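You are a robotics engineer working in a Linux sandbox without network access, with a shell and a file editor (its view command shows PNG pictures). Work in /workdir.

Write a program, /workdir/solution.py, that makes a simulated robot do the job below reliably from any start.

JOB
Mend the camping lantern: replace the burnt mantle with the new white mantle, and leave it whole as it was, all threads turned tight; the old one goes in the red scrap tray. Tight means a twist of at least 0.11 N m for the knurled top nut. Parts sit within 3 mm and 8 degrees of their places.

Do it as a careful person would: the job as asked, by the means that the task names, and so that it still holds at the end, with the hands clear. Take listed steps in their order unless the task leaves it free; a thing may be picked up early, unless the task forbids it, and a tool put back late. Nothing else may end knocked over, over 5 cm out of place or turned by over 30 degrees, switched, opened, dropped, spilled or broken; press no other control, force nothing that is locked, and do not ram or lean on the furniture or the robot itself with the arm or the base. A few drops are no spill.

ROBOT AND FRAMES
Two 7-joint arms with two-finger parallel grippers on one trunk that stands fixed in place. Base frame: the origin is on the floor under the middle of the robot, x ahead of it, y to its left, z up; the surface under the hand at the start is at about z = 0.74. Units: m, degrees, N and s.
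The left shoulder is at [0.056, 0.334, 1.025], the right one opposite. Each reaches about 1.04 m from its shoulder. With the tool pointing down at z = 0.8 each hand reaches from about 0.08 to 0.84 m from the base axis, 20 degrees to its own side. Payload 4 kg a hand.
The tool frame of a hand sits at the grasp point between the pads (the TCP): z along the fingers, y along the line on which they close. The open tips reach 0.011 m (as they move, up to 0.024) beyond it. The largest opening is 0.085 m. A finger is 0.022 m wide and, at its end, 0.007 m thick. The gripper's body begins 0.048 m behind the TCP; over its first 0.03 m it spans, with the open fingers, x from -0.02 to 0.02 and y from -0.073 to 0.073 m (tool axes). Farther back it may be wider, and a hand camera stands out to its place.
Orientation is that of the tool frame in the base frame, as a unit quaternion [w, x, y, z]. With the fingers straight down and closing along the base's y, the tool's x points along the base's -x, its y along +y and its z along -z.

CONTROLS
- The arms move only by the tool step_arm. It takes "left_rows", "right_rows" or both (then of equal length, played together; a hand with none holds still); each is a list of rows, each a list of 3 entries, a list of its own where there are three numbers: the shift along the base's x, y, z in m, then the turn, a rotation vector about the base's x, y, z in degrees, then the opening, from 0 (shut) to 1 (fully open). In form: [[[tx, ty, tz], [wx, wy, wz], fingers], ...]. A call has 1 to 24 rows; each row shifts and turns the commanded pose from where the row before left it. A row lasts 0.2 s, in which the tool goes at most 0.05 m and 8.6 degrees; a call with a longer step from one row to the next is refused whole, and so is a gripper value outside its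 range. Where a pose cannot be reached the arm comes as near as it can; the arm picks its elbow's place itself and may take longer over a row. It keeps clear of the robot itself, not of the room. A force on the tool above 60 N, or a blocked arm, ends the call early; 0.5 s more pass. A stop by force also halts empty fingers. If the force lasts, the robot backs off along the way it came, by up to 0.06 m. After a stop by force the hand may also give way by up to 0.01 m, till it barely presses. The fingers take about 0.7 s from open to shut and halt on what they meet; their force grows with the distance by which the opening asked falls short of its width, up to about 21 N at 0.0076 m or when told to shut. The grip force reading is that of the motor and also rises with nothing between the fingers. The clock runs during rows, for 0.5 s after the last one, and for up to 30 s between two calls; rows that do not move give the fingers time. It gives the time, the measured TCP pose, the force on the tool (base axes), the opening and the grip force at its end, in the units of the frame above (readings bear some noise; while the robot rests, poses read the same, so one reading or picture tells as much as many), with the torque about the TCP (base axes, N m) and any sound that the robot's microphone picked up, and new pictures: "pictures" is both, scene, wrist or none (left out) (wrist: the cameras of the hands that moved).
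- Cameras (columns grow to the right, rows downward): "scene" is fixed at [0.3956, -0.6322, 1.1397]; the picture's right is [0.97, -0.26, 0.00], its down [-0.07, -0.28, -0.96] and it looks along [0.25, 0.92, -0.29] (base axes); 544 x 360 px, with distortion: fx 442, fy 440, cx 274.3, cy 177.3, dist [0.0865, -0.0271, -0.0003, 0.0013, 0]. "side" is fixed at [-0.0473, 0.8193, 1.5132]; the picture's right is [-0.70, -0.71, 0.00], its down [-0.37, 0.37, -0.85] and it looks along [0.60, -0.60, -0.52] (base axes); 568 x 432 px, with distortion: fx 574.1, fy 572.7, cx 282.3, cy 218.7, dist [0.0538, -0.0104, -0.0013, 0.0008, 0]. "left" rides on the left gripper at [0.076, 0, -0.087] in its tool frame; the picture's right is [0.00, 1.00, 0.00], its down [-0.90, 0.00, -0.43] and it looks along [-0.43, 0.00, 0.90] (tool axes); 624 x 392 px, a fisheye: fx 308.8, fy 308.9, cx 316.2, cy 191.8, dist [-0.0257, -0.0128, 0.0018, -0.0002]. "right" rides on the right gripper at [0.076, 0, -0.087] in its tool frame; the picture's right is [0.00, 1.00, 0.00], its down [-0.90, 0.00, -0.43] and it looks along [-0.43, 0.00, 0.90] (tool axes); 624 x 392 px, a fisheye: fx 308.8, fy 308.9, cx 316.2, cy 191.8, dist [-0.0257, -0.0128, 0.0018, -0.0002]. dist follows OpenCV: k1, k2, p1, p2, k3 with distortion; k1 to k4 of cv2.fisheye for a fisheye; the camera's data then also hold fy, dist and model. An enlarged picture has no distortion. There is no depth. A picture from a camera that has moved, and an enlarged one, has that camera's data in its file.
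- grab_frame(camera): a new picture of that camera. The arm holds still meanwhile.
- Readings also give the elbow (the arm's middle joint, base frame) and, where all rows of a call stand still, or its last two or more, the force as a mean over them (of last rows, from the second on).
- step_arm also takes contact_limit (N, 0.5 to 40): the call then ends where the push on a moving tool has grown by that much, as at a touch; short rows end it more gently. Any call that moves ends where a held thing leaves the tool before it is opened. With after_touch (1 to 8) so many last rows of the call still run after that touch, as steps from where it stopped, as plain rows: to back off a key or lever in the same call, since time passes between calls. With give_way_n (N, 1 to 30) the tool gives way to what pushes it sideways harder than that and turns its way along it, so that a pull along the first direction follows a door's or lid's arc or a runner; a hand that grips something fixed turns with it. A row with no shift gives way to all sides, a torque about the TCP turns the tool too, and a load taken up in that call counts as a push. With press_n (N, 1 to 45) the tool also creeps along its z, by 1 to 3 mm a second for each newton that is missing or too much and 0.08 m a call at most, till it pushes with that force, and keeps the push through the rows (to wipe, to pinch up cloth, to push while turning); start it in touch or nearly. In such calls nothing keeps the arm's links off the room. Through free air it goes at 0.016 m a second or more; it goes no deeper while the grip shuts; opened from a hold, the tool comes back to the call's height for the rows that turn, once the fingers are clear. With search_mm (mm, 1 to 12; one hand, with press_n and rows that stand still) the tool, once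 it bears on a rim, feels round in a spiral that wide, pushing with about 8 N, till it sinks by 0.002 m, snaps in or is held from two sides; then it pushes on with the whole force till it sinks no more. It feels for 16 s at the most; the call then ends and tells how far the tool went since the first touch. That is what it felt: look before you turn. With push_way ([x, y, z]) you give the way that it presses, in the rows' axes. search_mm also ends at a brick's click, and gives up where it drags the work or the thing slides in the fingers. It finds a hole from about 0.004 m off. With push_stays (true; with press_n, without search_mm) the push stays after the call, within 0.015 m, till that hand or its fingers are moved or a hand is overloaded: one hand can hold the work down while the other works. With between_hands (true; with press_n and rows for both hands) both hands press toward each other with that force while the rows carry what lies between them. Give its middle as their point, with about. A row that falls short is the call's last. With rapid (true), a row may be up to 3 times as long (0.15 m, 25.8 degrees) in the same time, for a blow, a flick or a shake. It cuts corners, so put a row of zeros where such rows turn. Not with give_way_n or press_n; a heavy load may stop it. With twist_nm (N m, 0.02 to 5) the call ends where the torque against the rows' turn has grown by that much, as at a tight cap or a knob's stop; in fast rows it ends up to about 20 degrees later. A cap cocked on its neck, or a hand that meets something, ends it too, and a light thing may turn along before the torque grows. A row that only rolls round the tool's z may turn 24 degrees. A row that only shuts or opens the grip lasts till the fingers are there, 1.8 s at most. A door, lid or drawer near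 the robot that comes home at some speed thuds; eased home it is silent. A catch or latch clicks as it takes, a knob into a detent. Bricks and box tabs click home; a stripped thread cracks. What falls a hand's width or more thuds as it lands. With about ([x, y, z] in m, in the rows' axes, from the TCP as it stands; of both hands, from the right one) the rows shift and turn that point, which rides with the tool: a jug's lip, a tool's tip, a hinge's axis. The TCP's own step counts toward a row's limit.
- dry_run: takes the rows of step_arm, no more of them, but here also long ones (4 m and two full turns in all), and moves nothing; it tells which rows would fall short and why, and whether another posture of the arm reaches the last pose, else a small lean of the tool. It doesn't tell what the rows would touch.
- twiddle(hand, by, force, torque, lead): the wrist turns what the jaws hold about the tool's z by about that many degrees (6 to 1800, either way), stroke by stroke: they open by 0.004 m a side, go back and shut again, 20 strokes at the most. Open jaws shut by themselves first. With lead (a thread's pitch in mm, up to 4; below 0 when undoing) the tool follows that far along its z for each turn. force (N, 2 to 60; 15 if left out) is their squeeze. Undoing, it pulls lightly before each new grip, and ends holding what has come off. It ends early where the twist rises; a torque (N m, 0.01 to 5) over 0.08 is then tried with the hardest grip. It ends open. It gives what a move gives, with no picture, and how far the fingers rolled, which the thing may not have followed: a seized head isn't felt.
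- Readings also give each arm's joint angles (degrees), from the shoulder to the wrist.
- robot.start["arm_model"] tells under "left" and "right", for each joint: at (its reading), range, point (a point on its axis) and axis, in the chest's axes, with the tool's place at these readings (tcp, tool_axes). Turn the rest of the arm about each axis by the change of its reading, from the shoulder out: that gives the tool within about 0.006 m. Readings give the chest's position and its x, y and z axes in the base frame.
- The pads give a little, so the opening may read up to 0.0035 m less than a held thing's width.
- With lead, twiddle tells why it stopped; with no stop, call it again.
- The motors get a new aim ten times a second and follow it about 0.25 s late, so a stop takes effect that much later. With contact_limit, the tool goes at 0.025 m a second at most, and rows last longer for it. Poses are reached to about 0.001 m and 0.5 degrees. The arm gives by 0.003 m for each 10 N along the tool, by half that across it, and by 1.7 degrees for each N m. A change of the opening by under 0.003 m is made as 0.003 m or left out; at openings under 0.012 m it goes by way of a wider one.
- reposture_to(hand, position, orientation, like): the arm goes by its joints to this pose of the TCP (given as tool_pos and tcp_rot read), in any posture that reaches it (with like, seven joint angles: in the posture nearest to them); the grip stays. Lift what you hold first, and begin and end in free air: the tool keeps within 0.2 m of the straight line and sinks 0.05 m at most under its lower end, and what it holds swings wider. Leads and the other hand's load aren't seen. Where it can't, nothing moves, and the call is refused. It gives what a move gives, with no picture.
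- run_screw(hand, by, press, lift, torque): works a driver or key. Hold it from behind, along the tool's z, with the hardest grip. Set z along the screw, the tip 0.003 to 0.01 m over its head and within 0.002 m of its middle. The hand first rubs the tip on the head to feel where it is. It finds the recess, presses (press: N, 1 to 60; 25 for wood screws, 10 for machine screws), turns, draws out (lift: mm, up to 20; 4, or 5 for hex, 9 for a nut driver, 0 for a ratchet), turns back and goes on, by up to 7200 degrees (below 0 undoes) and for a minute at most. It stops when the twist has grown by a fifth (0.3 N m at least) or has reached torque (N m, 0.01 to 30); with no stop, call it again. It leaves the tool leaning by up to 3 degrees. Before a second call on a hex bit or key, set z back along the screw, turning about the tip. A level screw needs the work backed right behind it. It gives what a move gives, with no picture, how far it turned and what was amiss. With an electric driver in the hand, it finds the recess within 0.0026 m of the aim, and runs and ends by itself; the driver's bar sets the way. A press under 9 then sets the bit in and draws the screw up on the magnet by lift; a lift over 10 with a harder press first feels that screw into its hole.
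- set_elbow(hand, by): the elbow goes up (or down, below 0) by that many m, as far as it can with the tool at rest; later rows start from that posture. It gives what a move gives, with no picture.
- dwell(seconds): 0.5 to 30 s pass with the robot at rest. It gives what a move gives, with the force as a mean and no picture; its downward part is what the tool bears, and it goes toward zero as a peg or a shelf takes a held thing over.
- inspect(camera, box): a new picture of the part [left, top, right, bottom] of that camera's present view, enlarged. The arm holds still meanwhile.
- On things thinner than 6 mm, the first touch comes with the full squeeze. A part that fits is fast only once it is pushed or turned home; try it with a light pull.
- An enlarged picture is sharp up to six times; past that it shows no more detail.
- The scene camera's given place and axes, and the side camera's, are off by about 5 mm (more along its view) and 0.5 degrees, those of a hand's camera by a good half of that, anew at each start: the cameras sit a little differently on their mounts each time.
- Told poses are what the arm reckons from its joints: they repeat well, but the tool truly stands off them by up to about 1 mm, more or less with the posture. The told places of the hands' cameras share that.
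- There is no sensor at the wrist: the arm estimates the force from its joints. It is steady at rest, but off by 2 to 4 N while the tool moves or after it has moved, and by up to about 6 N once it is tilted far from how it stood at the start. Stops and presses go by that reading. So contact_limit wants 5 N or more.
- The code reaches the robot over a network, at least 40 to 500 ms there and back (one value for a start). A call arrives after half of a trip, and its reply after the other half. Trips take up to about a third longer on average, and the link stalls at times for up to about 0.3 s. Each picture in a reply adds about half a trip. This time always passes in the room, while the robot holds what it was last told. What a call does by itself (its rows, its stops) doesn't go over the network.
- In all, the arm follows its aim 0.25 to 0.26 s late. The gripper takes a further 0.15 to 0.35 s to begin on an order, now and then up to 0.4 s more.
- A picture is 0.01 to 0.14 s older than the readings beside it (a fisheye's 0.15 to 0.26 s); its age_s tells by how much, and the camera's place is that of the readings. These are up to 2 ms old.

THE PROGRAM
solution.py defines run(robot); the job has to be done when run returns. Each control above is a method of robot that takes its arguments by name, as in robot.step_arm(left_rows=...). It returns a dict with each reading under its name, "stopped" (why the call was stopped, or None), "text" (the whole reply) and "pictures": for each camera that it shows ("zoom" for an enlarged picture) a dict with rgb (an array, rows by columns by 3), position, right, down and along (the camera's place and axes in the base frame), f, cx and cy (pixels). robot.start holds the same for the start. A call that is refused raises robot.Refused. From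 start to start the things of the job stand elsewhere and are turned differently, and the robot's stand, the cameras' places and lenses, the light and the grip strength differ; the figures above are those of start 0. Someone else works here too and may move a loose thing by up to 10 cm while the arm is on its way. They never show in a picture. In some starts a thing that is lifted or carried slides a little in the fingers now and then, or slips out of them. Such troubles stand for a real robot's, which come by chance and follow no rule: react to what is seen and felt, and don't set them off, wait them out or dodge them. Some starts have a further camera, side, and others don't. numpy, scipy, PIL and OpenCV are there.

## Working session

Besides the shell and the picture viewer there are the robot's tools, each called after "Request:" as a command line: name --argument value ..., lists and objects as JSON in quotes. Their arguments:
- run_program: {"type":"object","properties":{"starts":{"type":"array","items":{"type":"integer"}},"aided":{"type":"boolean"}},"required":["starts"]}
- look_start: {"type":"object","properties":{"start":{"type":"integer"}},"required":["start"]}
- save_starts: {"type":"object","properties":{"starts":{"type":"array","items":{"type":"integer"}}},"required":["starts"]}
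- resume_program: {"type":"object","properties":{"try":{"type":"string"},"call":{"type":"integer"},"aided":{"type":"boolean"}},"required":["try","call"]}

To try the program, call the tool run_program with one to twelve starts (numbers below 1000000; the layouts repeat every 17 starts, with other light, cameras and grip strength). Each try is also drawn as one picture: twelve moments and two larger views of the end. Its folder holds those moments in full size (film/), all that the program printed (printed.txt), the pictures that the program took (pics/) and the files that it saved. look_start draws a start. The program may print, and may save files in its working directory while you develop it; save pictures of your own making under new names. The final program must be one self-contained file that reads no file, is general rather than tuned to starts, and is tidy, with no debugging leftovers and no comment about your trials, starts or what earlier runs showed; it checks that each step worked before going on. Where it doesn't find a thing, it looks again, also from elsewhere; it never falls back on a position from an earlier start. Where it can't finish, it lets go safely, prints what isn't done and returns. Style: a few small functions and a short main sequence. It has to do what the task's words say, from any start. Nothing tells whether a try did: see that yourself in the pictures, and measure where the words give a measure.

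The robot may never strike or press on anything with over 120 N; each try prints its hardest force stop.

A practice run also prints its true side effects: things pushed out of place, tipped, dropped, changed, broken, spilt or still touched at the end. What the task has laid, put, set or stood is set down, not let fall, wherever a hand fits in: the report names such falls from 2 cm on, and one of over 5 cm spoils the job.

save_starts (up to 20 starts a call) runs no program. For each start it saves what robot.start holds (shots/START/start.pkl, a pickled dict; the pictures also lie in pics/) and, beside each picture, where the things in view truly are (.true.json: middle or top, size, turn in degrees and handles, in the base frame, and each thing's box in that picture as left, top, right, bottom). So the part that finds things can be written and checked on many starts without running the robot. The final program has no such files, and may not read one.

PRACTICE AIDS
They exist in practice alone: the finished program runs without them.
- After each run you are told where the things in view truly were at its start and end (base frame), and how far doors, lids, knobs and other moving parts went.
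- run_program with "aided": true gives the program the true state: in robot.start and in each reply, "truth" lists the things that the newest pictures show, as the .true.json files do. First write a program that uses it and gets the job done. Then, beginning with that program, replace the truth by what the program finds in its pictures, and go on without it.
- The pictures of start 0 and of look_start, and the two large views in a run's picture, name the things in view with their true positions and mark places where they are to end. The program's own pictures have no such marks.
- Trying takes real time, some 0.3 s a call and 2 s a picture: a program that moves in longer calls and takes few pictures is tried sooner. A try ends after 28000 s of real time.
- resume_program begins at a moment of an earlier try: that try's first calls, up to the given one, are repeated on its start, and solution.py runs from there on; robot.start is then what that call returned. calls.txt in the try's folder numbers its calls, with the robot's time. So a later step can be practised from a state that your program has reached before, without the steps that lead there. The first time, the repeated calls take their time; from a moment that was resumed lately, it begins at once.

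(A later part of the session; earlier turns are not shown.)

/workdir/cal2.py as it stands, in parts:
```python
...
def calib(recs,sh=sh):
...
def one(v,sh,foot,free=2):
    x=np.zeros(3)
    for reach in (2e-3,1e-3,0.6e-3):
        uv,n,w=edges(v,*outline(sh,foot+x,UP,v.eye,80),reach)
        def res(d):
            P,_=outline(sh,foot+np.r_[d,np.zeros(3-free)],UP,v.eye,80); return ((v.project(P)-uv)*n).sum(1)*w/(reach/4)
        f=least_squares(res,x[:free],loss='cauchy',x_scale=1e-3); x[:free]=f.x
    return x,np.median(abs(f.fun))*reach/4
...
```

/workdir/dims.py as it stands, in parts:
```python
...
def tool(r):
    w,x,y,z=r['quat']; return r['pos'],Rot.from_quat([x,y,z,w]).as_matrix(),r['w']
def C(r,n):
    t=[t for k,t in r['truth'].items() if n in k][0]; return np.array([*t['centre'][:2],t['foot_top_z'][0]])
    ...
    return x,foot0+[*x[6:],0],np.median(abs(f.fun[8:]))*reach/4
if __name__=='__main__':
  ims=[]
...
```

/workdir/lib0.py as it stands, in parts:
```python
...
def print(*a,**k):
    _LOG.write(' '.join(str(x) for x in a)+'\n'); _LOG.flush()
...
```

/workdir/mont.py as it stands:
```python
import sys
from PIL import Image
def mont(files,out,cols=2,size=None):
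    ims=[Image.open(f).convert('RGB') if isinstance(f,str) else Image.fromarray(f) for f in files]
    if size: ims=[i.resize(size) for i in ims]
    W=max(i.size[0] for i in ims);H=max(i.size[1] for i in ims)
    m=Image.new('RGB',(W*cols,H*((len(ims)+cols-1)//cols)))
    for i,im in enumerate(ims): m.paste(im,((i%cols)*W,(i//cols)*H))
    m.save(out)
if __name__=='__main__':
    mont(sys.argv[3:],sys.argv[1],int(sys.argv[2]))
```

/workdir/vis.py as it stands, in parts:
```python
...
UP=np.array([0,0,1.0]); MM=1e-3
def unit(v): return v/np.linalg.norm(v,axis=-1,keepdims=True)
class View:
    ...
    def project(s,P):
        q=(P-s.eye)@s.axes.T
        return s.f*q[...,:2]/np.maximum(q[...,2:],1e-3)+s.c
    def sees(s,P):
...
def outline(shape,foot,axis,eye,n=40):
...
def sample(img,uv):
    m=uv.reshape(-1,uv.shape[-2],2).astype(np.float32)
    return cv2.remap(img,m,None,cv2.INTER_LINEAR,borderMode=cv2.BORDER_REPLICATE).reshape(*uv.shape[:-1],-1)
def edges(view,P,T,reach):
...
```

```bash
cd /workdir && cat > cal3.py <<'E'
from cal2 import *
for s in (0,3,8,13,16):
    rec=pickle.load(open(f'runs/010_start{s}/rec.pkl','rb'))
    cal=[r for r in rec if r['tag'] in('high','lean','side','yaw')]
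    full=[r for r in rec if r['tag']=='full']
    print(s)
    for r in full+rec[1:2]+cal:
        pos,R,_=tool(r); A=np.array([r['pic'][k] for k in('right','down','along')])
        c,s_=np.cos(np.radians(25.5)),np.sin(np.radians(25.5))
        A0=np.array([[0,1,0],[-c,0,-s_],[-s_,0,c]])@R.T
        print('  ',r['tag'],(r['pic']['position']-pos-R@[0.0763,0,-0.0866])*1e3, Rot.from_matrix(A0@A.T).as_rotvec(degrees=True))
E
python cal3.py | head -50; cat start0/pics/000_left.json
```

```text
0
   full [ 0.4  -0.53 -0.1 ] [-0.05 -0.1  -0.14]
   full [ 0.57 -0.5   0.25] [ 0.03 -0.03 -0.02]
   tile [ 0.3  -0.53 -0.2 ] [-0.06 -0.12 -0.13]
   high [ 0.25 -0.69 -0.3 ] [-0.01 -0.09 -0.01]
   lean [ 0.03  0.27 -0.52] [-0.08 -0.11 -0.13]
   side [ 0.74 -0.54  0.21] [ 0.03 -0.   -0.  ]
   side [0.48 0.05 0.04] [-0.1  -0.15 -0.05]
   yaw [ 0.22 -0.7   0.26] [ 0.08 -0.09 -0.01]
   yaw [ 0.53 -0.45 -0.44] [ 0.12 -0.07 -0.  ]
   yaw [ 0.57 -0.58  0.07] [0.11 0.04 0.04]
   yaw [ 0.75  0.02 -0.2 ] [-0.04  0.11  0.11]
   yaw [ 0.62 -0.29 -0.43] [-0.11  0.03  0.05]
   high [ 0.5  -0.61 -0.2 ] [-0.03  0.11  0.02]
   high [ 0.34 -0.53  0.12] [ 0.15 -0.03 -0.02]
   yaw [ 0.28 -0.73 -0.06] [-0.06 -0.09 -0.11]
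3
   full [0.9  0.13 0.1 ] [-0.03 -0.05 -0.  ]
   full [1.07 0.1  0.35] [ 0.06 -0.03 -0.06]
   tile [0.8  0.23 0.  ] [-0.03 -0.06  0.  ]
   high [0.8  0.42 0.  ] [-0.01 -0.08 -0.04]
   lean [ 0.73  0.25 -0.12] [ 0.03 -0.09 -0.04]
   side [ 1.25 -0.62  0.51] [0.05 0.15 0.09]
   side [ 0.9  -0.03  0.1 ] [0.05 0.03 0.01]
   yaw [ 0.68 -0.12  0.14] [-0.08  0.01  0.08]
   yaw [ 0.72  0.51 -0.4 ] [ 0.03 -0.05  0.04]
   yaw [ 0.92  0.08 -0.15] [-0.05  0.01  0.05]
   yaw [ 1.    0.13 -0.3 ] [-0.07 -0.05 -0.01]
   yaw [ 1.15  0.15 -0.03] [ 0.02 -0.06  0.08]
   high [ 0.9   0.13 -0.2 ] [-0.04  0.03 -0.13]
   high [1.18 0.35 0.38] [ 0.1   0.08 -0.13]
   yaw [ 0.68 -0.18 -0.06] [-0.07  0.07 -0.08]
8
   full [-0.03 -0.21  0.15] [-0.05  0.05 -0.05]
   full [0.25 0.31 0.1 ] [-0.05 -0.06 -0.  ]
   tile [-0.83 -0.51  0.45] [-0.07  0.08 -0.04]
   high [-0.23 -0.43  0.55] [-0.01  0.06  0.  ]
   lean [-0.04 -0.34 -0.02] [0.05 0.06 0.04]
   side [-0.05 -0.3   0.3 ] [-0.12  0.03  0.  ]
   side [0.47 0.42 0.25] [ 0.04 -0.08 -0.04]
   yaw [-0.3   0.25 -0.3 ] [-0.09  0.02  0.03]
   yaw [-0.49  0.31  0.08] [ 0.01 -0.14 -0.05]
   yaw [-0.16  0.14  0.14] [ 0.05 -0.01  0.01]
   yaw [-0.16  0.14  0.24] [ 0.05 -0.02  0.02]
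   yaw [-0.08  0.04  0.43] [ 0.06  0.07 -0.03]
   high [-0.2   0.97  0.9 ] [ 0.22  0.09 -0.04]
   high [ 0.01  0.15 -0.22] [-0.01 -0.04 -0.08]
   yaw [-0.13 -0.08  0.26] [-0.03 -0.01 -0.06]
13
   full [ 0.55  1.25 -0.  ] [ 0.02 -0.05 -0.05]
{"position": [0.3805, 0.2955, 1.1855], "right": [-0.0005, 1.0, -0.0006], "down": [0.9022, 0.0007, 0.4315], "along": [0.4315, -0.0004, -0.9022], "f": 308.8, "cx": 316.2, "cy": 191.8, "fy": 308.9, "dist": [-0.0257, -0.0128, 0.0018, -0.0002], "model": "fisheye", "age_s": 0.233}
```

```bash
cd /workdir && cat > cal3.py <<'E'
from cal2 import *
import copy
for mode in ('pic','tool'):
  print(mode)
  for s in (0,2,3,8,10,13,15,16):
    rec=pickle.load(open(f'runs/010_start{s}/rec.pkl','rb'))
    cal=[r for r in rec if r['tag'] in('high','lean','side','yaw')]
    if mode=='tool':
        for r in cal:
            pos,R,_=tool(r); r['pic']['position']=pos+R@[0.0763,0,-0.0866]
    x,foot,e=calib(cal); D=[]
    for r in cal:
        v=View(r['pic'],x[:6],tool(r)); D.append(one(v,sh,foot,3)[0]*1e3)
    D=np.array(D); y=[r['tag']=='yaw' for r in cal]
    print(s,x[:3]*1e3,np.degrees(x[3:6]),x[6:]*1e3,'res mm %.3f'%(e*1e3),'all',D.std(0),'yaw',D[y].std(0), 'lean/side',D[1:4].round(1).ravel())
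E
python cal3.py; grep -A12 -m1 "" runs/010_start0/calls.txt | cut -c1-200
```

```text
pic
0 [ 0.99 -3.3  -0.88] [0.02 0.   0.09] [ 1.37 -0.39] res mm 0.116 all [0.35 0.17 0.24] yaw [0.13 0.13 0.23] lean/side [ 0.9  0.2 -0.   0.4 -0.1  0.1 -0.6 -0.1 -0.1]
2 [-1.52 -1.71  4.41] [-0.32  0.1  -0.13] [ 0.46 -0.09] res mm 0.148 all [0.26 0.24 0.22] yaw [0.31 0.26 0.22] lean/side [ 0.2 -0.  -0.1  0.4 -0.5 -0.1  0.1 -0.3  0. ]
3 [ 0.61  1.31 -3.02] [-0.12 -0.1  -0.02] [1.26 1.39] res mm 0.095 all [0.2  0.19 0.22] yaw [0.12 0.1  0.14] lean/side [ 0.4  0.1 -0.2  0.4 -0.5 -0.5  0.2  0.2 -0.2]
8 [ 1.49 -0.38 -2.83] [0.26 0.25 0.16] [ 0.61 -1.39] res mm 0.161 all [0.44 0.25 0.27] yaw [0.22 0.2  0.15] lean/side [ 1.  -0.3 -0.1  0.8 -0.5 -0.6  0.6  0.3 -0.1]
10 [ 1.72 -0.52  5.96] [ 0.19  0.01 -0.15] [ 0.5  -0.77] res mm 0.117 all [0.23 0.24 0.3 ] yaw [0.15 0.16 0.25] lean/side [ 0.5  0.1 -0.6  0.2 -0.7 -0.2 -0.4 -0.3 -0.6]
13 [ 0.92 -0.92 -0.22] [ 0.1   0.16 -0.2 ] [-0.17  0.21] res mm 0.141 all [0.24 0.23 0.42] yaw [0.12 0.13 0.29] lean/side [ 0.2  0.3 -0.5  0.8 -0.3  0.3 -0.1  0.6 -0.6]
15 [ 1.17 -0.24  6.37] [ 0.06 -0.06 -0.22] [-0.18 -0.77] res mm 0.168 all [0.3  0.14 0.33] yaw [0.21 0.14 0.23] lean/side [ 0.7  0.2 -0.1  0.2 -0.2 -0.1 -0.1  0.  -0.1]
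16 [2.49 2.37 2.68] [-0.01  0.07  0.17] [ 0.64 -1.3 ] res mm 0.124 all [0.19 0.22 0.24] yaw [0.18 0.12 0.16] lean/side [ 0.2 -0.1  0.1  0.2 -0.4  0.3  0.3  0.4 -0.6]
tool
0 [ 0.5  -3.41 -0.96] [0.04 0.12 0.03] [0.96 0.08] res mm 0.103 all [0.34 0.27 0.32] yaw [0.16 0.2  0.32] lean/side [ 1.1 -0.7  0.4  0.1 -0.2 -0.3  0.2  0.  -0.3]
2 [-1.59 -1.77  4.19] [-0.34  0.1   0.12] [-0.38 -0.5 ] res mm 0.121 all [0.18 0.11 0.22] yaw [0.22 0.13 0.2 ] lean/side [ 0.2 -0.1 -0.1  0.   0.1 -0.1  0.  -0.   0.3]
3 [ 0.59  1.02 -2.98] [-0.19 -0.1  -0.12] [0.33 1.32] res mm 0.148 all [0.24 0.19 0.33] yaw [0.23 0.15 0.08] lean/side [ 0.6 -0.2 -0.2  0.2  0.2 -0.9  0.1  0.4 -0.4]
8 [ 1.96 -0.19 -3.1 ] [0.27 0.06 0.19] [ 0.94 -1.59] res mm 0.194 all [0.39 0.23 0.48] yaw [0.38 0.26 0.26] lean/side [ 0.6  0.1  0.2  0.3 -0.2 -0.2  0.  -0.1 -0.4]
10 [ 1.63 -0.72  5.62] [ 0.16  0.05 -0.2 ] [-0.17 -0.16] res mm 0.131 all [0.15 0.24 0.34] yaw [0.1  0.31 0.41] lean/side [ 0.4 -0.   0.2  0.2 -0.1 -0.2 -0.1 -0.1 -0.1]
13 [ 0.86 -0.72 -0.61] [ 0.13  0.15 -0.04] [-0.4  -0.61] res mm 0.145 all [0.23 0.16 0.23] yaw [0.15 0.09 0.07] lean/side [ 0.2 -0.1 -0.1  0.6 -0.3  0.4 -0.2  0.3  0.2]
15 [ 0.61 -0.26  6.06] [ 0.08  0.11 -0.37] [-0.28 -0.06] res mm 0.142 all [0.3  0.18 0.29] yaw [0.28 0.23 0.18] lean/side [ 0.6 -0.1  0.1  0.2 -0.   0.   0.3  0.3 -0.2]
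16 [1.47 2.92 2.73] [0.13 0.39 0.1 ] [ 0.29 -0.72] res mm 0.198 all [0.39 0.34 0.33] yaw [0.35 0.27 0.21] lean/side [ 0.2 -0.2  0.1  0.5 -0.8 -0.4  0.2  0.3 -0.4]
1 3.5 s step_arm
2 5.6 s step_arm
3 5.8 s grab_frame
4 6.0 s inspect
5 6.3 s inspect
6 6.5 s inspect
7 8.7 s step_arm
8 8.9 s grab_frame
9 9.2 s inspect
10 9.4 s inspect
11 9.7 s inspect
12 10.0 s inspect
13 11.7 s step_arm
```

```bash
cd /workdir && python - <<'E'
import pickle,numpy as np
from mont import mont
ims=[]
for s in (2,8,15):
    rec=pickle.load(open(f'runs/010_start{s}/rec.pkl','rb'))
    ims+=[rec[0]['pic']['rgb']]+[r['pic']['rgb'] for r in rec[1:4]]
    print([(r['pic']['rgb'].shape,r['pic']['f'],r['pic']['cx'],r['pic']['cy']) for r in rec[1:4]+rec[8:9]])
import cv2
rows=[np.hstack([cv2.resize(i,(int(i.shape[1]*392/i.shape[0]),392)) for i in ims[k*4:k*4+4]]) for k in range(3)]
W=min(r.shape[1] for r in rows)
cv2.imwrite('v/a.png',np.vstack([r[:,:W] for r in rows])[...,::-1])
E
grep -v settle runs/010_start8/log.txt | cut -d']' -f3
```

```text
[((624, 624, 3), 457.3, 678.8, 435.0), ((624, 624, 3), 643.0, 323.3, 425.9), ((624, 624, 3), 473.1, -38.5, 434.0), ((624, 624, 3), 145.5, 311.8, 311.8)]
[((624, 624, 3), 457.3, 678.8, 435.0), ((624, 624, 3), 643.0, 323.3, 425.9), ((624, 624, 3), 473.1, -38.5, 434.0), ((624, 624, 3), 145.5, 311.8, 311.8)]
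[((624, 624, 3), 457.3, 678.8, 435.0), ((624, 624, 3), 643.0, 323.3, 425.9), ((624, 624, 3), 473.1, -38.5, 434.0), ((624, 624, 3), 145.5, 311.8, 311.8)]
 [-5.5, 45.5, -62.9, 64.9, 39.5, 90.3, 131.7
 [-6.0, 42.3, -58.4, 85.5, 55.5, 62.8, 116.5
 [8.8, 55.4, -57.6, 55.5, 43.9, 87.7, 126.8
 [-15.4, 47.6, -62.7, 77.1, 41.9, 79.6, 133.6
 [-1.5, 54.5, -58.0, 62.7, 44.1, 83.3, 132.0
 [-1.7, 81.8, -116.7, 63.1, 94.7, 117.3, 175.5
 [-1.7, 81.7, -116.6, 63.1, 94.6, 117.2, 175.4
 [-1.7, 81.7, -116.6, 63.1, 94.6, 117.2, 175.4
 [-4.9, 62.7, -77.6, 62.7, 60.3, 92.4, 4.4
 [-8.0, 49.9, -73.7, 65.1, 47.4, 94.3, -52.9
 [-2.9, 42.1, -53.8, 65.0, 32.9, 87.5, -134.2
 [46.8, 51.3, 58.0, 66.0, -42.2, 82.8, -175.2
```

View /workdir/v/a.png

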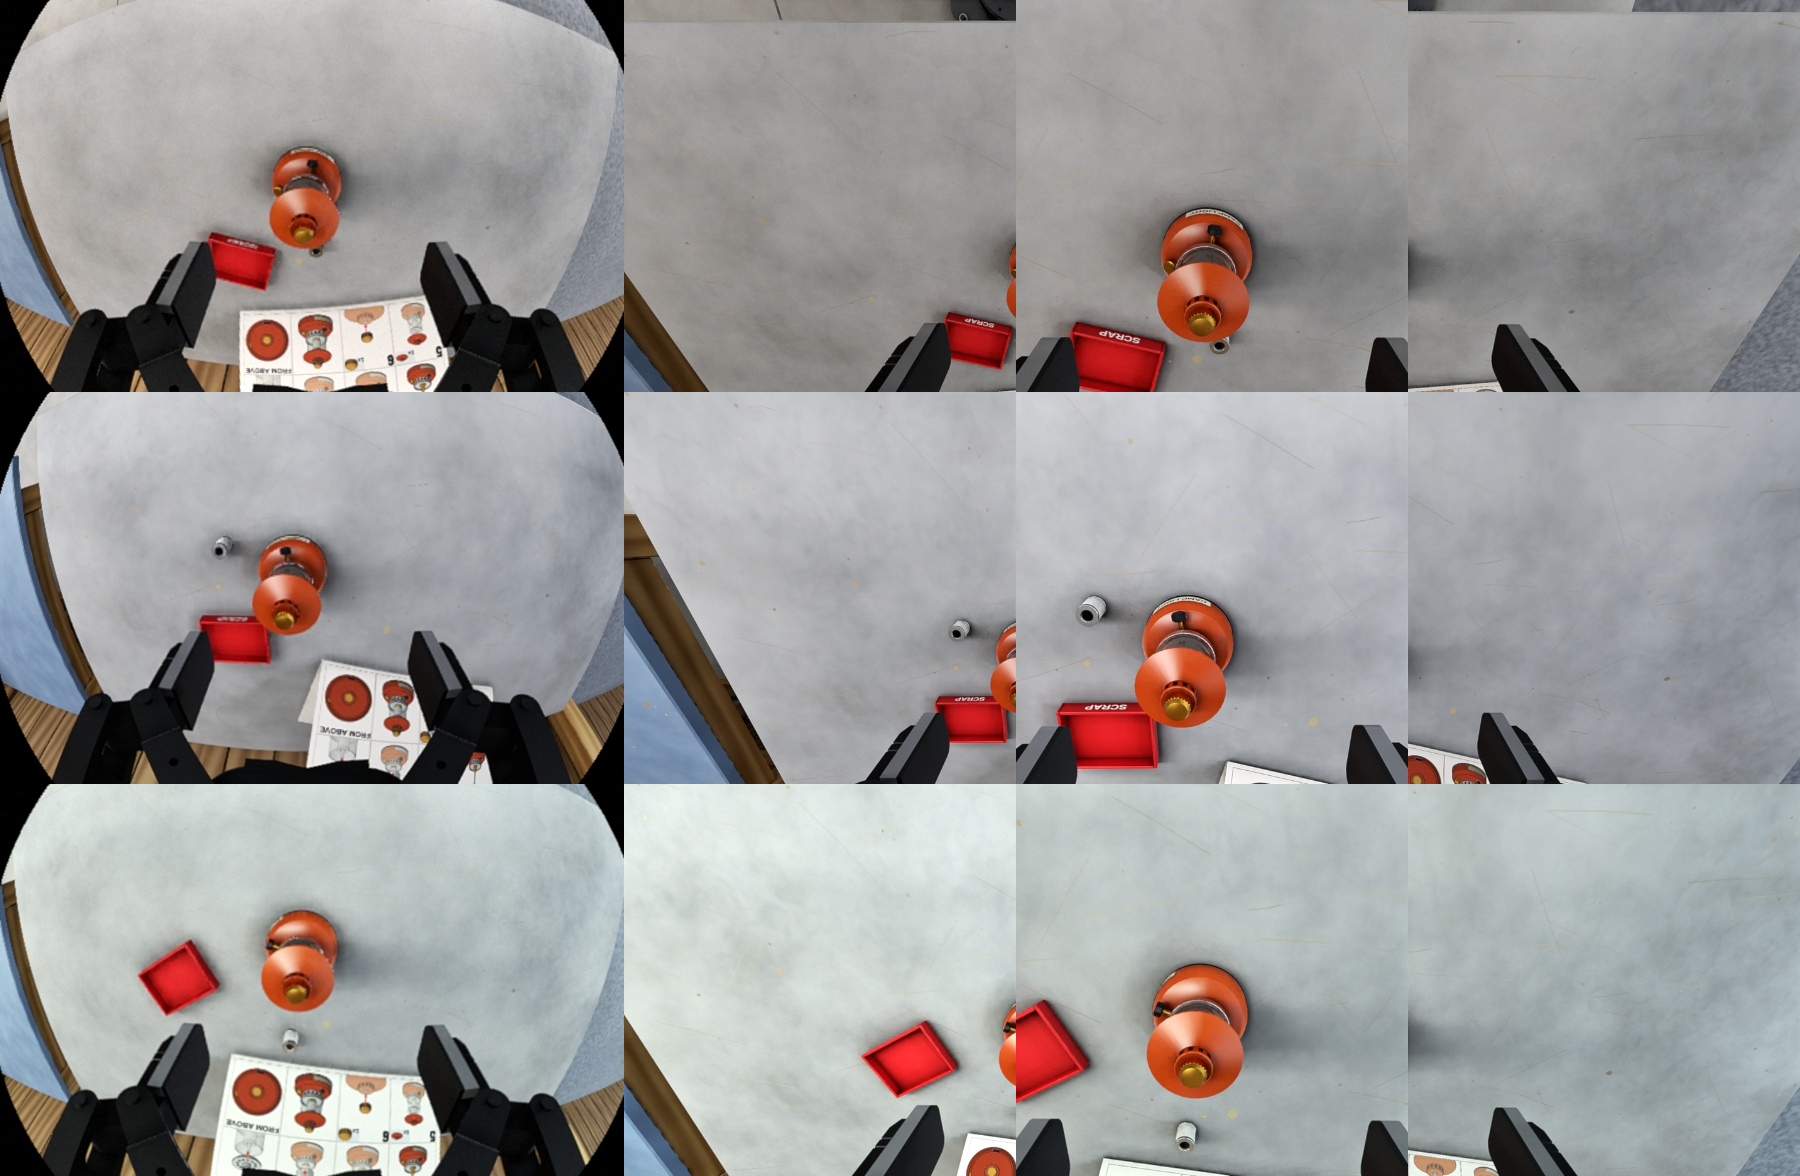

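```bash
cd /workdir && python - <<'E'
import pickle,numpy as np
from mont import mont
ims=[]
for s,i in ((0,13),(16,15),(15,9)):
    rec=pickle.load(open(f'runs/010_start{s}/rec.pkl','rb'))
    ims+=[rec[i]['pic']['rgb']]
for s,i in ((0,'bare'),(6,'bare'),(12,'shield_on')):
    rec=pickle.load(open(f'runs/005_start{s}/rec.pkl','rb'))
    ims+=[[r for r in rec if r['tag']==i and r['cam']!='scene'][0]['pic']['rgb']]
mont(ims,'v/a.png',3)
E
python -c "
import pickle
s=pickle.load(open('/workdir/shots/0/start.pkl','rb'))
m=s['arm_model']
for k in m:
    print(k, m[k].keys() if hasattr(m[k],'keys') else m[k])
print(m['left']); print(m['right'])"
```

```text
left dict_keys(['at', 'range', 'point', 'axis', 'slides', 'tcp', 'tool_axes'])
right dict_keys(['at', 'range', 'point', 'axis', 'slides', 'tcp', 'tool_axes'])
{'at': [-42.04, 26.02, -73.61, 82.09, 24.97, 90.03, 150.16], 'range': [[-175.0, 175.0], [-126.0, 126.0], [-175.0, 175.0], [2.0, 145.0], [-175.0, 175.0], [-117.0, 117.0], [-175.0, 175.0]], 'point': [[0.06, 0.33, -0.1284], [0.0564, 0.334, 0.0], [0.1207, 0.4005, 0.189], [0.1864, 0.4573, 0.3808], [0.3643, 0.3487, 0.3837], [0.4562, 0.2959, 0.3838], [0.4562, 0.2959, 0.2163]], 'axis': [[0.0, 0.0, -1.0], [-0.6696, 0.7427, 0.0], [0.3259, 0.2938, 0.8986], [0.4513, 0.7869, -0.4209], [0.8677, -0.4971, 0.001], [0.4971, 0.8677, 0.0014], [0.001, 0.001, -1.0]], 'slides': [False, False, False, False, False, False, False], 'tcp': [0.4564, 0.2961, 0.0743], 'tool_axes': [[-1.0, -0.0005, -0.001], [-0.0005, 1.0, 0.001], [0.001, 0.001, -1.0]]}
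{'at': [6.3, 18.8, -30.85, 77.8, 9.55, 86.0, 143.55], 'range': [[-175.0, 175.0], [-126.0, 126.0], [-175.0, 175.0], [2.0, 145.0], [-175.0, 175.0], [-117.0, 117.0], [-175.0, 175.0]], 'point': [[0.06, -0.33, -0.1284], [0.0606, -0.3353, 0.0], [0.1287, -0.3342, 0.1992], [0.1924, -0.3217, 0.3994], [0.3559, -0.193, 0.3857], [0.4408, -0.1301, 0.3783], [0.4406, -0.13, 0.2108]], 'axis': [[0.0, 0.0, 1.0], [-0.1097, 0.994, 0.0], [-0.3204, -0.0354, -0.9466], [-0.5768, 0.8, 0.1653], [-0.8022, -0.5929, 0.0704], [-0.5944, 0.8042, -0.0003], [0.0004, 0.0006, 1.0]], 'slides': [False, False, False, False, False, False, False], 'tcp': [0.4406, -0.1301, 0.0688], 'tool_axes': [[-1.0, -0.0003, 0.0004], [-0.0003, 1.0, -0.0006], [-0.0004, -0.0006, -1.0]]}
```

View /workdir/v/a.png

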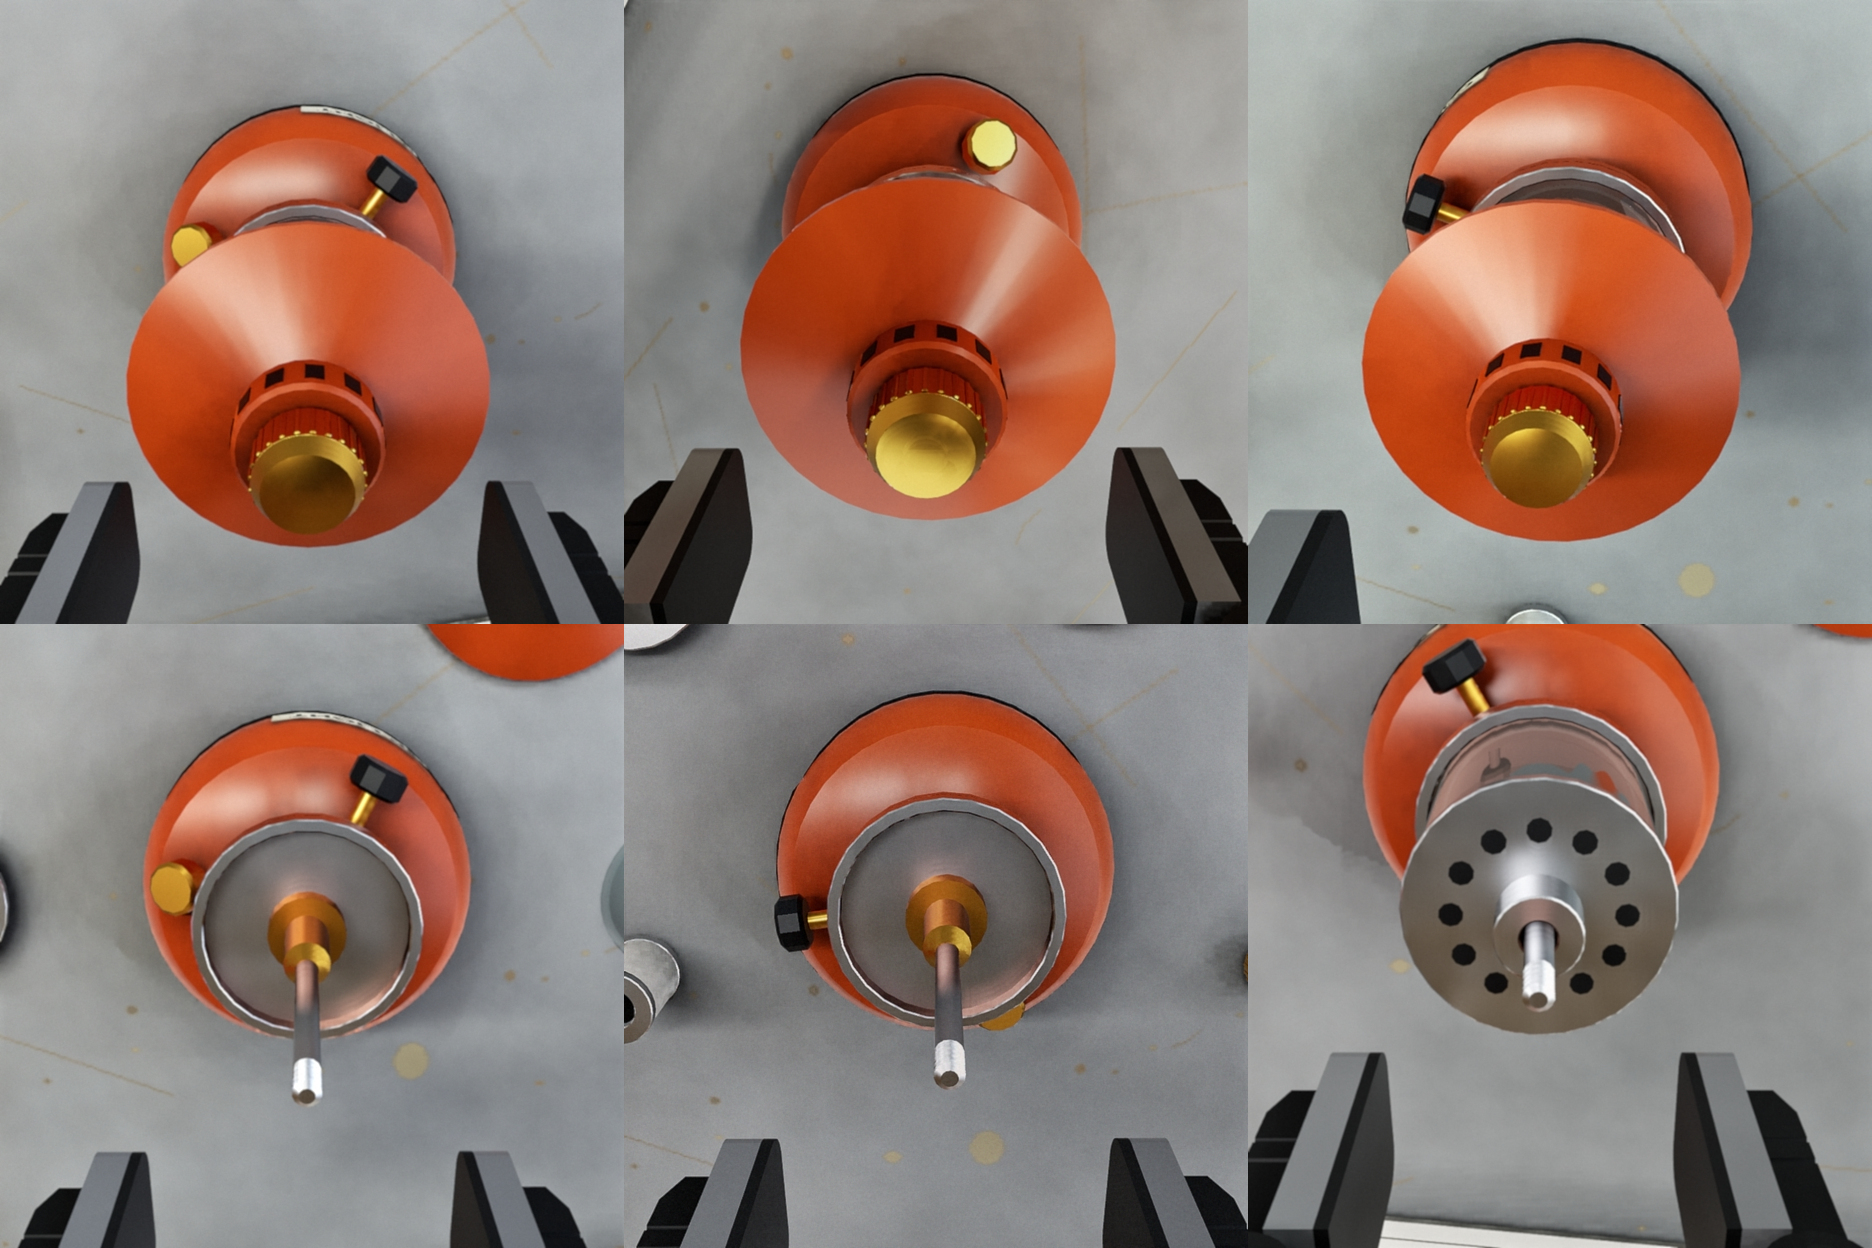

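```bash
cd /workdir && cat > cal4.py <<'E'
import pickle,sys
from vis import *
from dims import tool,C
from mont import mont
np.set_printoptions(precision=2,suppress=True,linewidth=160)
c,s_=np.cos(np.radians(25.5)),np.sin(np.radians(25.5))
A0=np.array([[0,1,0],[-c,0,-s_],[-s_,0,c]]); E0=np.array([0.076,0,-0.087])
def retell(r):
    pos,R,_=tool(r); p=r['pic']; p['position']=pos+R@E0; p['right'],p['down'],p['along']=A0@R.T
BR=dict(rims=[(41.9,0.75,1)])
def one(v,sh,foot,free=2,reaches=(2e-3,1e-3,0.6e-3)):
    x=np.zeros(3)
    for reach in reaches:
        uv,n,w=edges(v,*outline(sh,foot+x,UP,v.eye,80),reach)
        def res(d):
            P,_=outline(sh,foot+np.r_[d,np.zeros(3-free)],UP,v.eye,80); return ((v.project(P)-uv)*n).sum(1)*w/(reach/4)
        f=least_squares(res,x[:free],loss='cauchy',x_scale=1e-3); x[:free]=f.x
    return foot+x
def calib(recs,foot):
    x=np.zeros(8); foot=foot.copy()
    for reaches in ((8e-3,4e-3,2e-3,1e-3),(1e-3,0.6e-3)):
        q=[]
        for r in recs:
            v=View(r['pic'],x[:6],tool(r)); q.append(v.axes@(one(v,BR,foot+[*x[6:],0],3,reaches)-v.eye))
        def res(x):
            out=[x/np.array([3e-3]*3+[0.004]*3+[1,1])]
            for r,qq in zip(recs,q):
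                v=View(r['pic'],x[:6]); out.append((v.axes@(foot+[*x[6:],0]-v.eye)-qq)/np.array([0.25e-3,0.25e-3,0.35e-3]))
            return np.concatenate(out)
        f=least_squares(res,x,loss='soft_l1',x_scale=1e-3); x=f.x
    return x[:6],foot+[*x[6:],0],f.fun[8:].reshape(-1,3)
def load():
    D={}
    for run,ss,tags in (('010',(0,2,3,8,10,13,15,16),('high','lean','side','yaw')),('005',(0,1,5,6,9,12),('cal',))):
        for s in ss:
            rec=pickle.load(open(f'runs/{run}_start{s}/rec.pkl','rb')); rec=[r for r in rec if r['cam']!='scene' and r['tag']!='full']
            for r in rec: retell(r)
            cal=[r for r in rec if r['tag'] in tags]; f=C(cal[0],'hood'); f[2]=0.864
            m,foot,e=calib(cal,f); D[run,s]=(rec,m,foot)
            print(run,s,m[:3]*1e3,np.degrees(m[3:]),(foot-f)*1e3,e.std(0),'high z',e[[r['tag']=='high' for r in cal],2].mean() if run=='010' else '')
    return D
if __name__=='__main__':
    D=load(); pickle.dump(D,open('D.pkl','wb'))
E
python cal4.py
cat > rz.py <<'E'
from cal4 import *
from scipy.ndimage import maximum_filter
def rzmap(items,rs,zs,half):
    acc=np.zeros((len(zs),len(rs))); cnt=acc.copy()
    for v,foot in items:
        gx=cv2.Sobel(v.img,cv2.CV_32F,1,0)/8; gy=cv2.Sobel(v.img,cv2.CV_32F,0,1)/8
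        az=np.arctan2(*(v.eye-foot)[1::-1]); a=az+np.radians(np.linspace(-half,half,60))
        u=np.c_[np.cos(a),np.sin(a),0*a]; t=np.c_[-np.sin(a),np.cos(a),0*a]
        P=foot+rs[None,:,None,None]*1e-3*u+zs[:,None,None,None]*1e-3*UP
        uv=v.project(P); tt=unit(v.project(P+1e-4*t)-uv)
        G=np.concatenate([sample(gx,uv[i:i+50])*tt[i:i+50,...,1:]-sample(gy,uv[i:i+50])*tt[i:i+50,...,:1] for i in range(0,len(zs),50)])
        g=np.linalg.norm(G,axis=-1); ok=v.sees(P)
        acc+=(g/(g+3)*ok).sum(-1); cnt+=ok.sum(-1)
    return acc/np.maximum(cnt,1)
def show(m,rs,zs,n=10):
    pk=(m==maximum_filter(m,7)); idx=np.argsort(-(m*pk).ravel())[:n]
    print('  '.join('(%.1f,%.1f|%.2f)'%(rs[i%len(rs)],zs[i//len(rs)],m.ravel()[i]) for i in idx))
    im=cv2.applyColorMap((np.clip(m/0.8,0,1)*255).astype(np.uint8)[::-1],cv2.COLORMAP_INFERNO)[...,::-1]
    return cv2.resize(im,None,fx=2,fy=2,interpolation=cv2.INTER_LINEAR)
if __name__=='__main__':
    D=pickle.load(open('D.pkl','rb')); ims=[]
    it=[]
    for (run,s),(rec,m,foot) in D.items():
        if run=='010':
            for r in rec[9:19:2]:
                if r['tag'] in('high','lean','side','yaw'):
                    v=View(r['pic'],m,tool(r)); it.append((v,one(v,BR,foot)*[1,1,0]+[0,0,0.74]))
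    rs=np.arange(20,58,0.2); zs=np.arange(-5,75,0.25); ims.append(show(rzmap(it,rs,zs,75),rs,zs))
    it2=[(v,f+[0,0,0.124]) for v,f in it]
    rs=np.arange(2,22,0.1); zs=np.arange(8,46,0.125)
    ims.append(show(rzmap(it2,rs,zs,180),rs,zs)); ims.append(show(rzmap(it2,rs,zs,75),rs,zs))
    mont(ims,'v/a.png',3)
E
time python rz.py
```

```text
010 0 [ 0.87 -4.06  0.3 ] [0.03 0.02 0.17] [0.86 0.41 0.  ] [0.75 1.21 0.5 ] high z 0.3279652566091323
010 2 [-1.58 -2.21  5.48] [-0.24  0.09  0.11] [-0.47 -0.41  0.  ] [0.47 0.48 0.61] high z 0.47799473636634365
010 3 [ 0.66  0.66 -1.87] [-0.13 -0.13 -0.08] [0.38 1.3  0.  ] [0.59 0.79 0.52] high z -0.01715904634600048
010 8 [ 2.25 -1.43 -1.92] [0.18 0.04 0.08] [ 0.4  -1.58  0.  ] [1.08 1.   1.3 ] high z -0.8329089359921621
010 10 [ 1.62 -1.45  6.93] [ 0.13  0.04 -0.13] [-0.29 -0.22  0.  ] [0.89 1.08 0.81] high z 0.1151916079741987
010 13 [ 0.91 -1.84  0.75] [-0.    0.11  0.04] [-0.39 -0.67  0.  ] [0.54 0.99 0.64] high z 0.11974027913424791
010 15 [ 0.5  -0.83  7.31] [ 0.08  0.17 -0.37] [-0.61  0.08  0.  ] [0.67 1.02 0.65] high z -0.3401369568216736
010 16 [1.72 1.94 3.54] [0.07 0.31 0.11] [ 0.   -0.74  0.  ] [1.25 0.93 0.79] high z 0.018447317172233763
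005 0 [ 0.9  -4.11  0.32] [ 0.05  0.01 -0.  ] [0.9  0.28 0.  ] [0.62 0.45 0.34] high z 
005 1 [-2.27 -2.21  2.45] [ 0.03 -0.04 -0.  ] [-0.65 -0.15  0.  ] [0.76 0.6  0.72] high z 
005 5 [ 2.23  1.27 -2.14] [-0.02  0.03  0.  ] [ 0.02 -0.23  0.  ] [0.36 0.16 0.44] high z 
005 6 [-1.26 -0.04  6.85] [-0.   -0.02 -0.  ] [0.03 0.09 0.  ] [0.43 0.4  0.41] high z 
005 9 [-2.48 -0.24  2.64] [ 0.   -0.04  0.  ] [-0.55 -0.17  0.  ] [0.28 0.87 1.05] high z 
005 12 [ 2.5  -0.77 -1.89] [0.02 0.04 0.  ] [ 0.64 -0.08  0.  ] [0.4  0.72 0.38] high z 
(52.8,6.5|0.87)  (52.8,-1.0|0.85)  (52.4,13.8|0.84)  (52.4,17.2|0.84)  (46.0,33.0|0.70)  (32.0,63.5|0.63)  (31.4,53.2|0.59)  (29.6,49.8|0.58)  (28.4,45.5|0.57)  (28.0,36.8|0.57)
(9.0,38.0|0.84)  (11.3,34.4|0.81)  (14.9,23.6|0.75)  (16.0,22.4|0.73)  (16.0,11.9|0.65)  (16.2,13.6|0.64)  (16.3,14.1|0.64)  (13.7,27.9|0.59)  (11.1,24.2|0.59)  (13.0,15.9|0.59)
(16.0,22.5|0.86)  (14.9,23.5|0.85)  (8.9,37.9|0.82)  (10.9,33.5|0.82)  (15.6,10.9|0.79)  (16.1,13.2|0.75)  (11.1,24.2|0.70)  (12.0,24.1|0.68)  (2.0,17.1|0.65)  (11.5,15.8|0.65)
real	2m6.950s
user	1m45.462s
sys	0m21.813s
```

View /workdir/v/a.png

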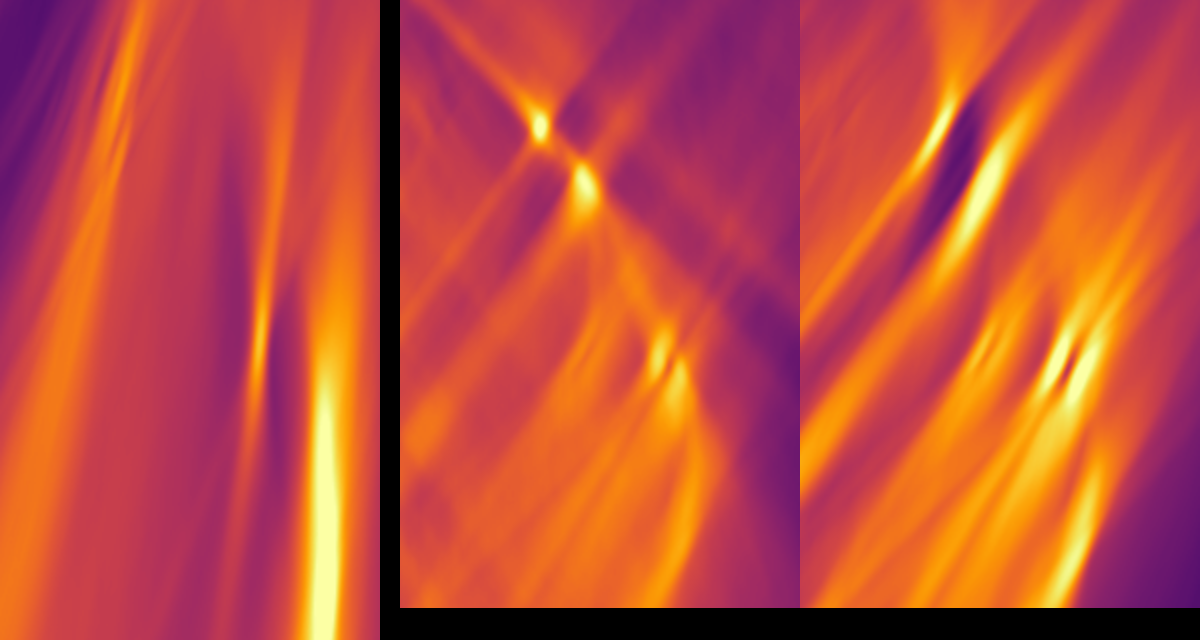

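```bash
cd /workdir && sed -i 's/(41.9,0.75,1)/(41.9,2.0,1)/' cal4.py && python cal4.py >/dev/null && cat > rz2.py <<'E'
from rz import *
D=pickle.load(open('D.pkl','rb')); ims=[]
TOP=dict(nut=[(9,14.3,1),(11.2,10.6,1)],shield=[(28.5,8.5,1),(9,21,1),(4,21,1)],globe=[(28,56,1),(25.3,56,1)],white=[(12.5,36,1),(6.8,36,1)],burnt=[(12.5,36,1),(6.8,36,1)],base=[(32,66,1),(29,66,1)],hood=[(41.9,2,1)])
for n,tags,rr,zz in (('nut',['nut_table'],(4,14),(-3,20)),('hood',['hood_table','hood_on'],(2,20),(10,29)),('shield',['shield_table','shield_on'],(2,32),(-2,25)),('globe',['globe_table'],(22,32),(-4,60)),('white',['white_table'],(4,15),(-3,40)),('burnt',['burnt_table','burnt_on'],(4,15),(-3,40)),('base',['bare'],(24,36),(54,72)),('base',['bare'],(0,14),(56,158))):
    it=[]
    for (run,s),(rec,m,foot) in D.items():
        for r in rec:
            if r['tag'] in tags:
                v=View(r['pic'],m,tool(r)); f=C(r,n)
                if 'table' in r['tag']: f[2]=0.74
                try: it.append((v,one(v,dict(rims=TOP[n]),f,2,(3e-3,1.5e-3,0.8e-3))))
                except Exception as e: print(e)
    rs=np.arange(*rr,0.1); zs=np.arange(*zz,0.2 if zz[1]<100 else 0.4)
    print(n,len(it),'full',end=' '); ims.append(show(rzmap(it,rs,zs,180),rs,zs,8)); print('      near',end=' '); show(rzmap(it,rs,zs,75),rs,zs,10)
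W=sum(i.shape[1]+10 for i in ims); H=max(i.shape[0] for i in ims); m=np.zeros((H,W,3),np.uint8); x=0
for i in ims: m[:i.shape[0],x:x+i.shape[1]]=i; x+=i.shape[1]+10
cv2.imwrite('v/a.png',cv2.resize(m[...,::-1],None,fx=0.7,fy=0.7))
E
time python rz2.py
```

```text
nut 6 full (9.0,14.4|0.84)  (11.2,10.6|0.81)  (12.8,6.0|0.68)  (11.6,0.4|0.57)  (10.9,-2.0|0.56)  (4.0,0.6|0.50)  (6.6,-3.0|0.47)  (6.1,6.2|0.45)
      near (9.0,14.4|0.86)  (11.0,9.8|0.78)  (10.9,-1.2|0.78)  (10.6,-2.4|0.78)  (4.3,1.8|0.68)  (6.7,7.8|0.68)  (5.0,3.6|0.67)  (4.8,6.4|0.56)  (4.8,9.0|0.56)  (4.1,6.6|0.56)
hood 12 full (3.6,23.4|0.85)  (4.6,25.2|0.83)  (15.9,24.0|0.80)  (14.9,24.8|0.72)  (16.2,14.2|0.54)  (10.8,10.0|0.42)  (11.5,10.8|0.42)  (12.4,13.0|0.40)
      near (3.2,22.2|0.88)  (4.6,25.0|0.88)  (16.0,24.0|0.87)  (15.8,12.8|0.86)  (14.9,25.0|0.75)  (19.6,10.0|0.20)  (6.8,24.8|0.19)  (2.1,12.8|0.18)  (8.6,27.2|0.18)  (6.4,22.0|0.18)
shield 12 full (3.7,20.0|0.86)  (4.1,21.0|0.85)  (28.4,8.2|0.84)  (27.9,9.2|0.83)  (8.5,20.8|0.76)  (9.0,20.8|0.74)  (8.9,9.0|0.62)  (2.2,16.2|0.62)
      near (8.4,20.6|0.93)  (28.4,8.6|0.92)  (27.9,9.0|0.92)  (3.8,20.2|0.90)  (9.2,22.8|0.90)  (27.8,5.4|0.89)  (2.2,16.2|0.83)  (2.0,4.0|0.73)  (8.8,8.6|0.72)  (4.7,9.6|0.68)
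globe 6 full (24.7,54.8|0.74)  (27.7,54.8|0.70)  (24.7,-0.2|0.62)  (25.2,56.2|0.61)  (27.8,0.0|0.60)  (27.0,55.8|0.57)  (25.6,57.6|0.55)  (26.8,51.8|0.55)
      near (24.6,54.4|0.81)  (25.4,56.8|0.73)  (27.7,54.6|0.72)  (24.8,0.4|0.70)  (27.9,0.6|0.70)  (23.5,51.4|0.59)  (26.6,59.8|0.56)  (28.0,12.4|0.54)  (27.8,11.6|0.54)  (27.0,55.8|0.54)
white 6 full (6.6,35.8|0.91)  (6.1,34.0|0.79)  (12.3,36.0|0.78)  (11.9,36.2|0.77)  (12.8,34.2|0.67)  (11.7,1.4|0.64)  (12.4,4.0|0.60)  (10.6,28.0|0.60)
      near (12.3,35.8|0.91)  (11.9,31.4|0.90)  (6.6,35.8|0.89)  (11.8,36.2|0.87)  (12.1,3.2|0.84)  (4.5,13.0|0.71)  (4.0,12.0|0.71)  (5.6,15.6|0.71)  (8.1,21.8|0.70)  (6.7,18.2|0.69)
burnt 12 full (12.3,36.2|0.83)  (6.7,36.0|0.77)  (12.5,2.0|0.57)  (12.3,6.4|0.57)  (11.6,-2.0|0.54)  (10.4,28.8|0.44)  (12.1,26.2|0.42)  (12.3,18.0|0.41)
      near (11.3,-2.4|0.84)  (7.0,36.8|0.84)  (12.5,36.8|0.81)  (12.1,5.8|0.80)  (11.9,32.0|0.64)  (12.4,33.4|0.64)  (10.9,30.4|0.63)  (4.0,29.4|0.52)  (12.3,27.2|0.44)  (4.7,9.0|0.44)
base 6 full (31.9,65.2|0.87)  (28.7,64.4|0.86)  (29.0,66.2|0.86)  (28.4,67.6|0.78)  (28.2,60.8|0.78)  (31.1,59.6|0.77)  (31.3,60.4|0.77)  (31.7,57.8|0.76)
      near (32.0,66.2|0.94)  (28.8,65.0|0.89)  (31.2,65.8|0.87)  (31.4,55.6|0.83)  (27.3,61.8|0.67)  (34.4,71.4|0.52)  (34.7,58.4|0.43)  (35.6,63.8|0.42)  (34.5,55.6|0.42)  (35.9,54.0|0.40)
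base 6 full (0.0,153.2|0.89)  (0.0,140.0|0.88)  (1.5,156.0|0.85)  (6.0,88.4|0.81)  (0.0,85.2|0.81)  (2.7,91.6|0.80)  (11.2,62.0|0.79)  (10.9,66.0|0.77)
      near (1.0,154.8|0.94)  (2.5,145.2|0.94)  (0.3,140.4|0.92)  (2.7,92.0|0.90)  (10.8,59.6|0.88)  (5.9,88.0|0.87)  (11.2,67.6|0.83)  (5.8,65.2|0.81)  (1.6,74.4|0.77)  (5.3,100.0|0.75)
real	0m55.758s
user	0m49.715s
sys	0m6.885s
```

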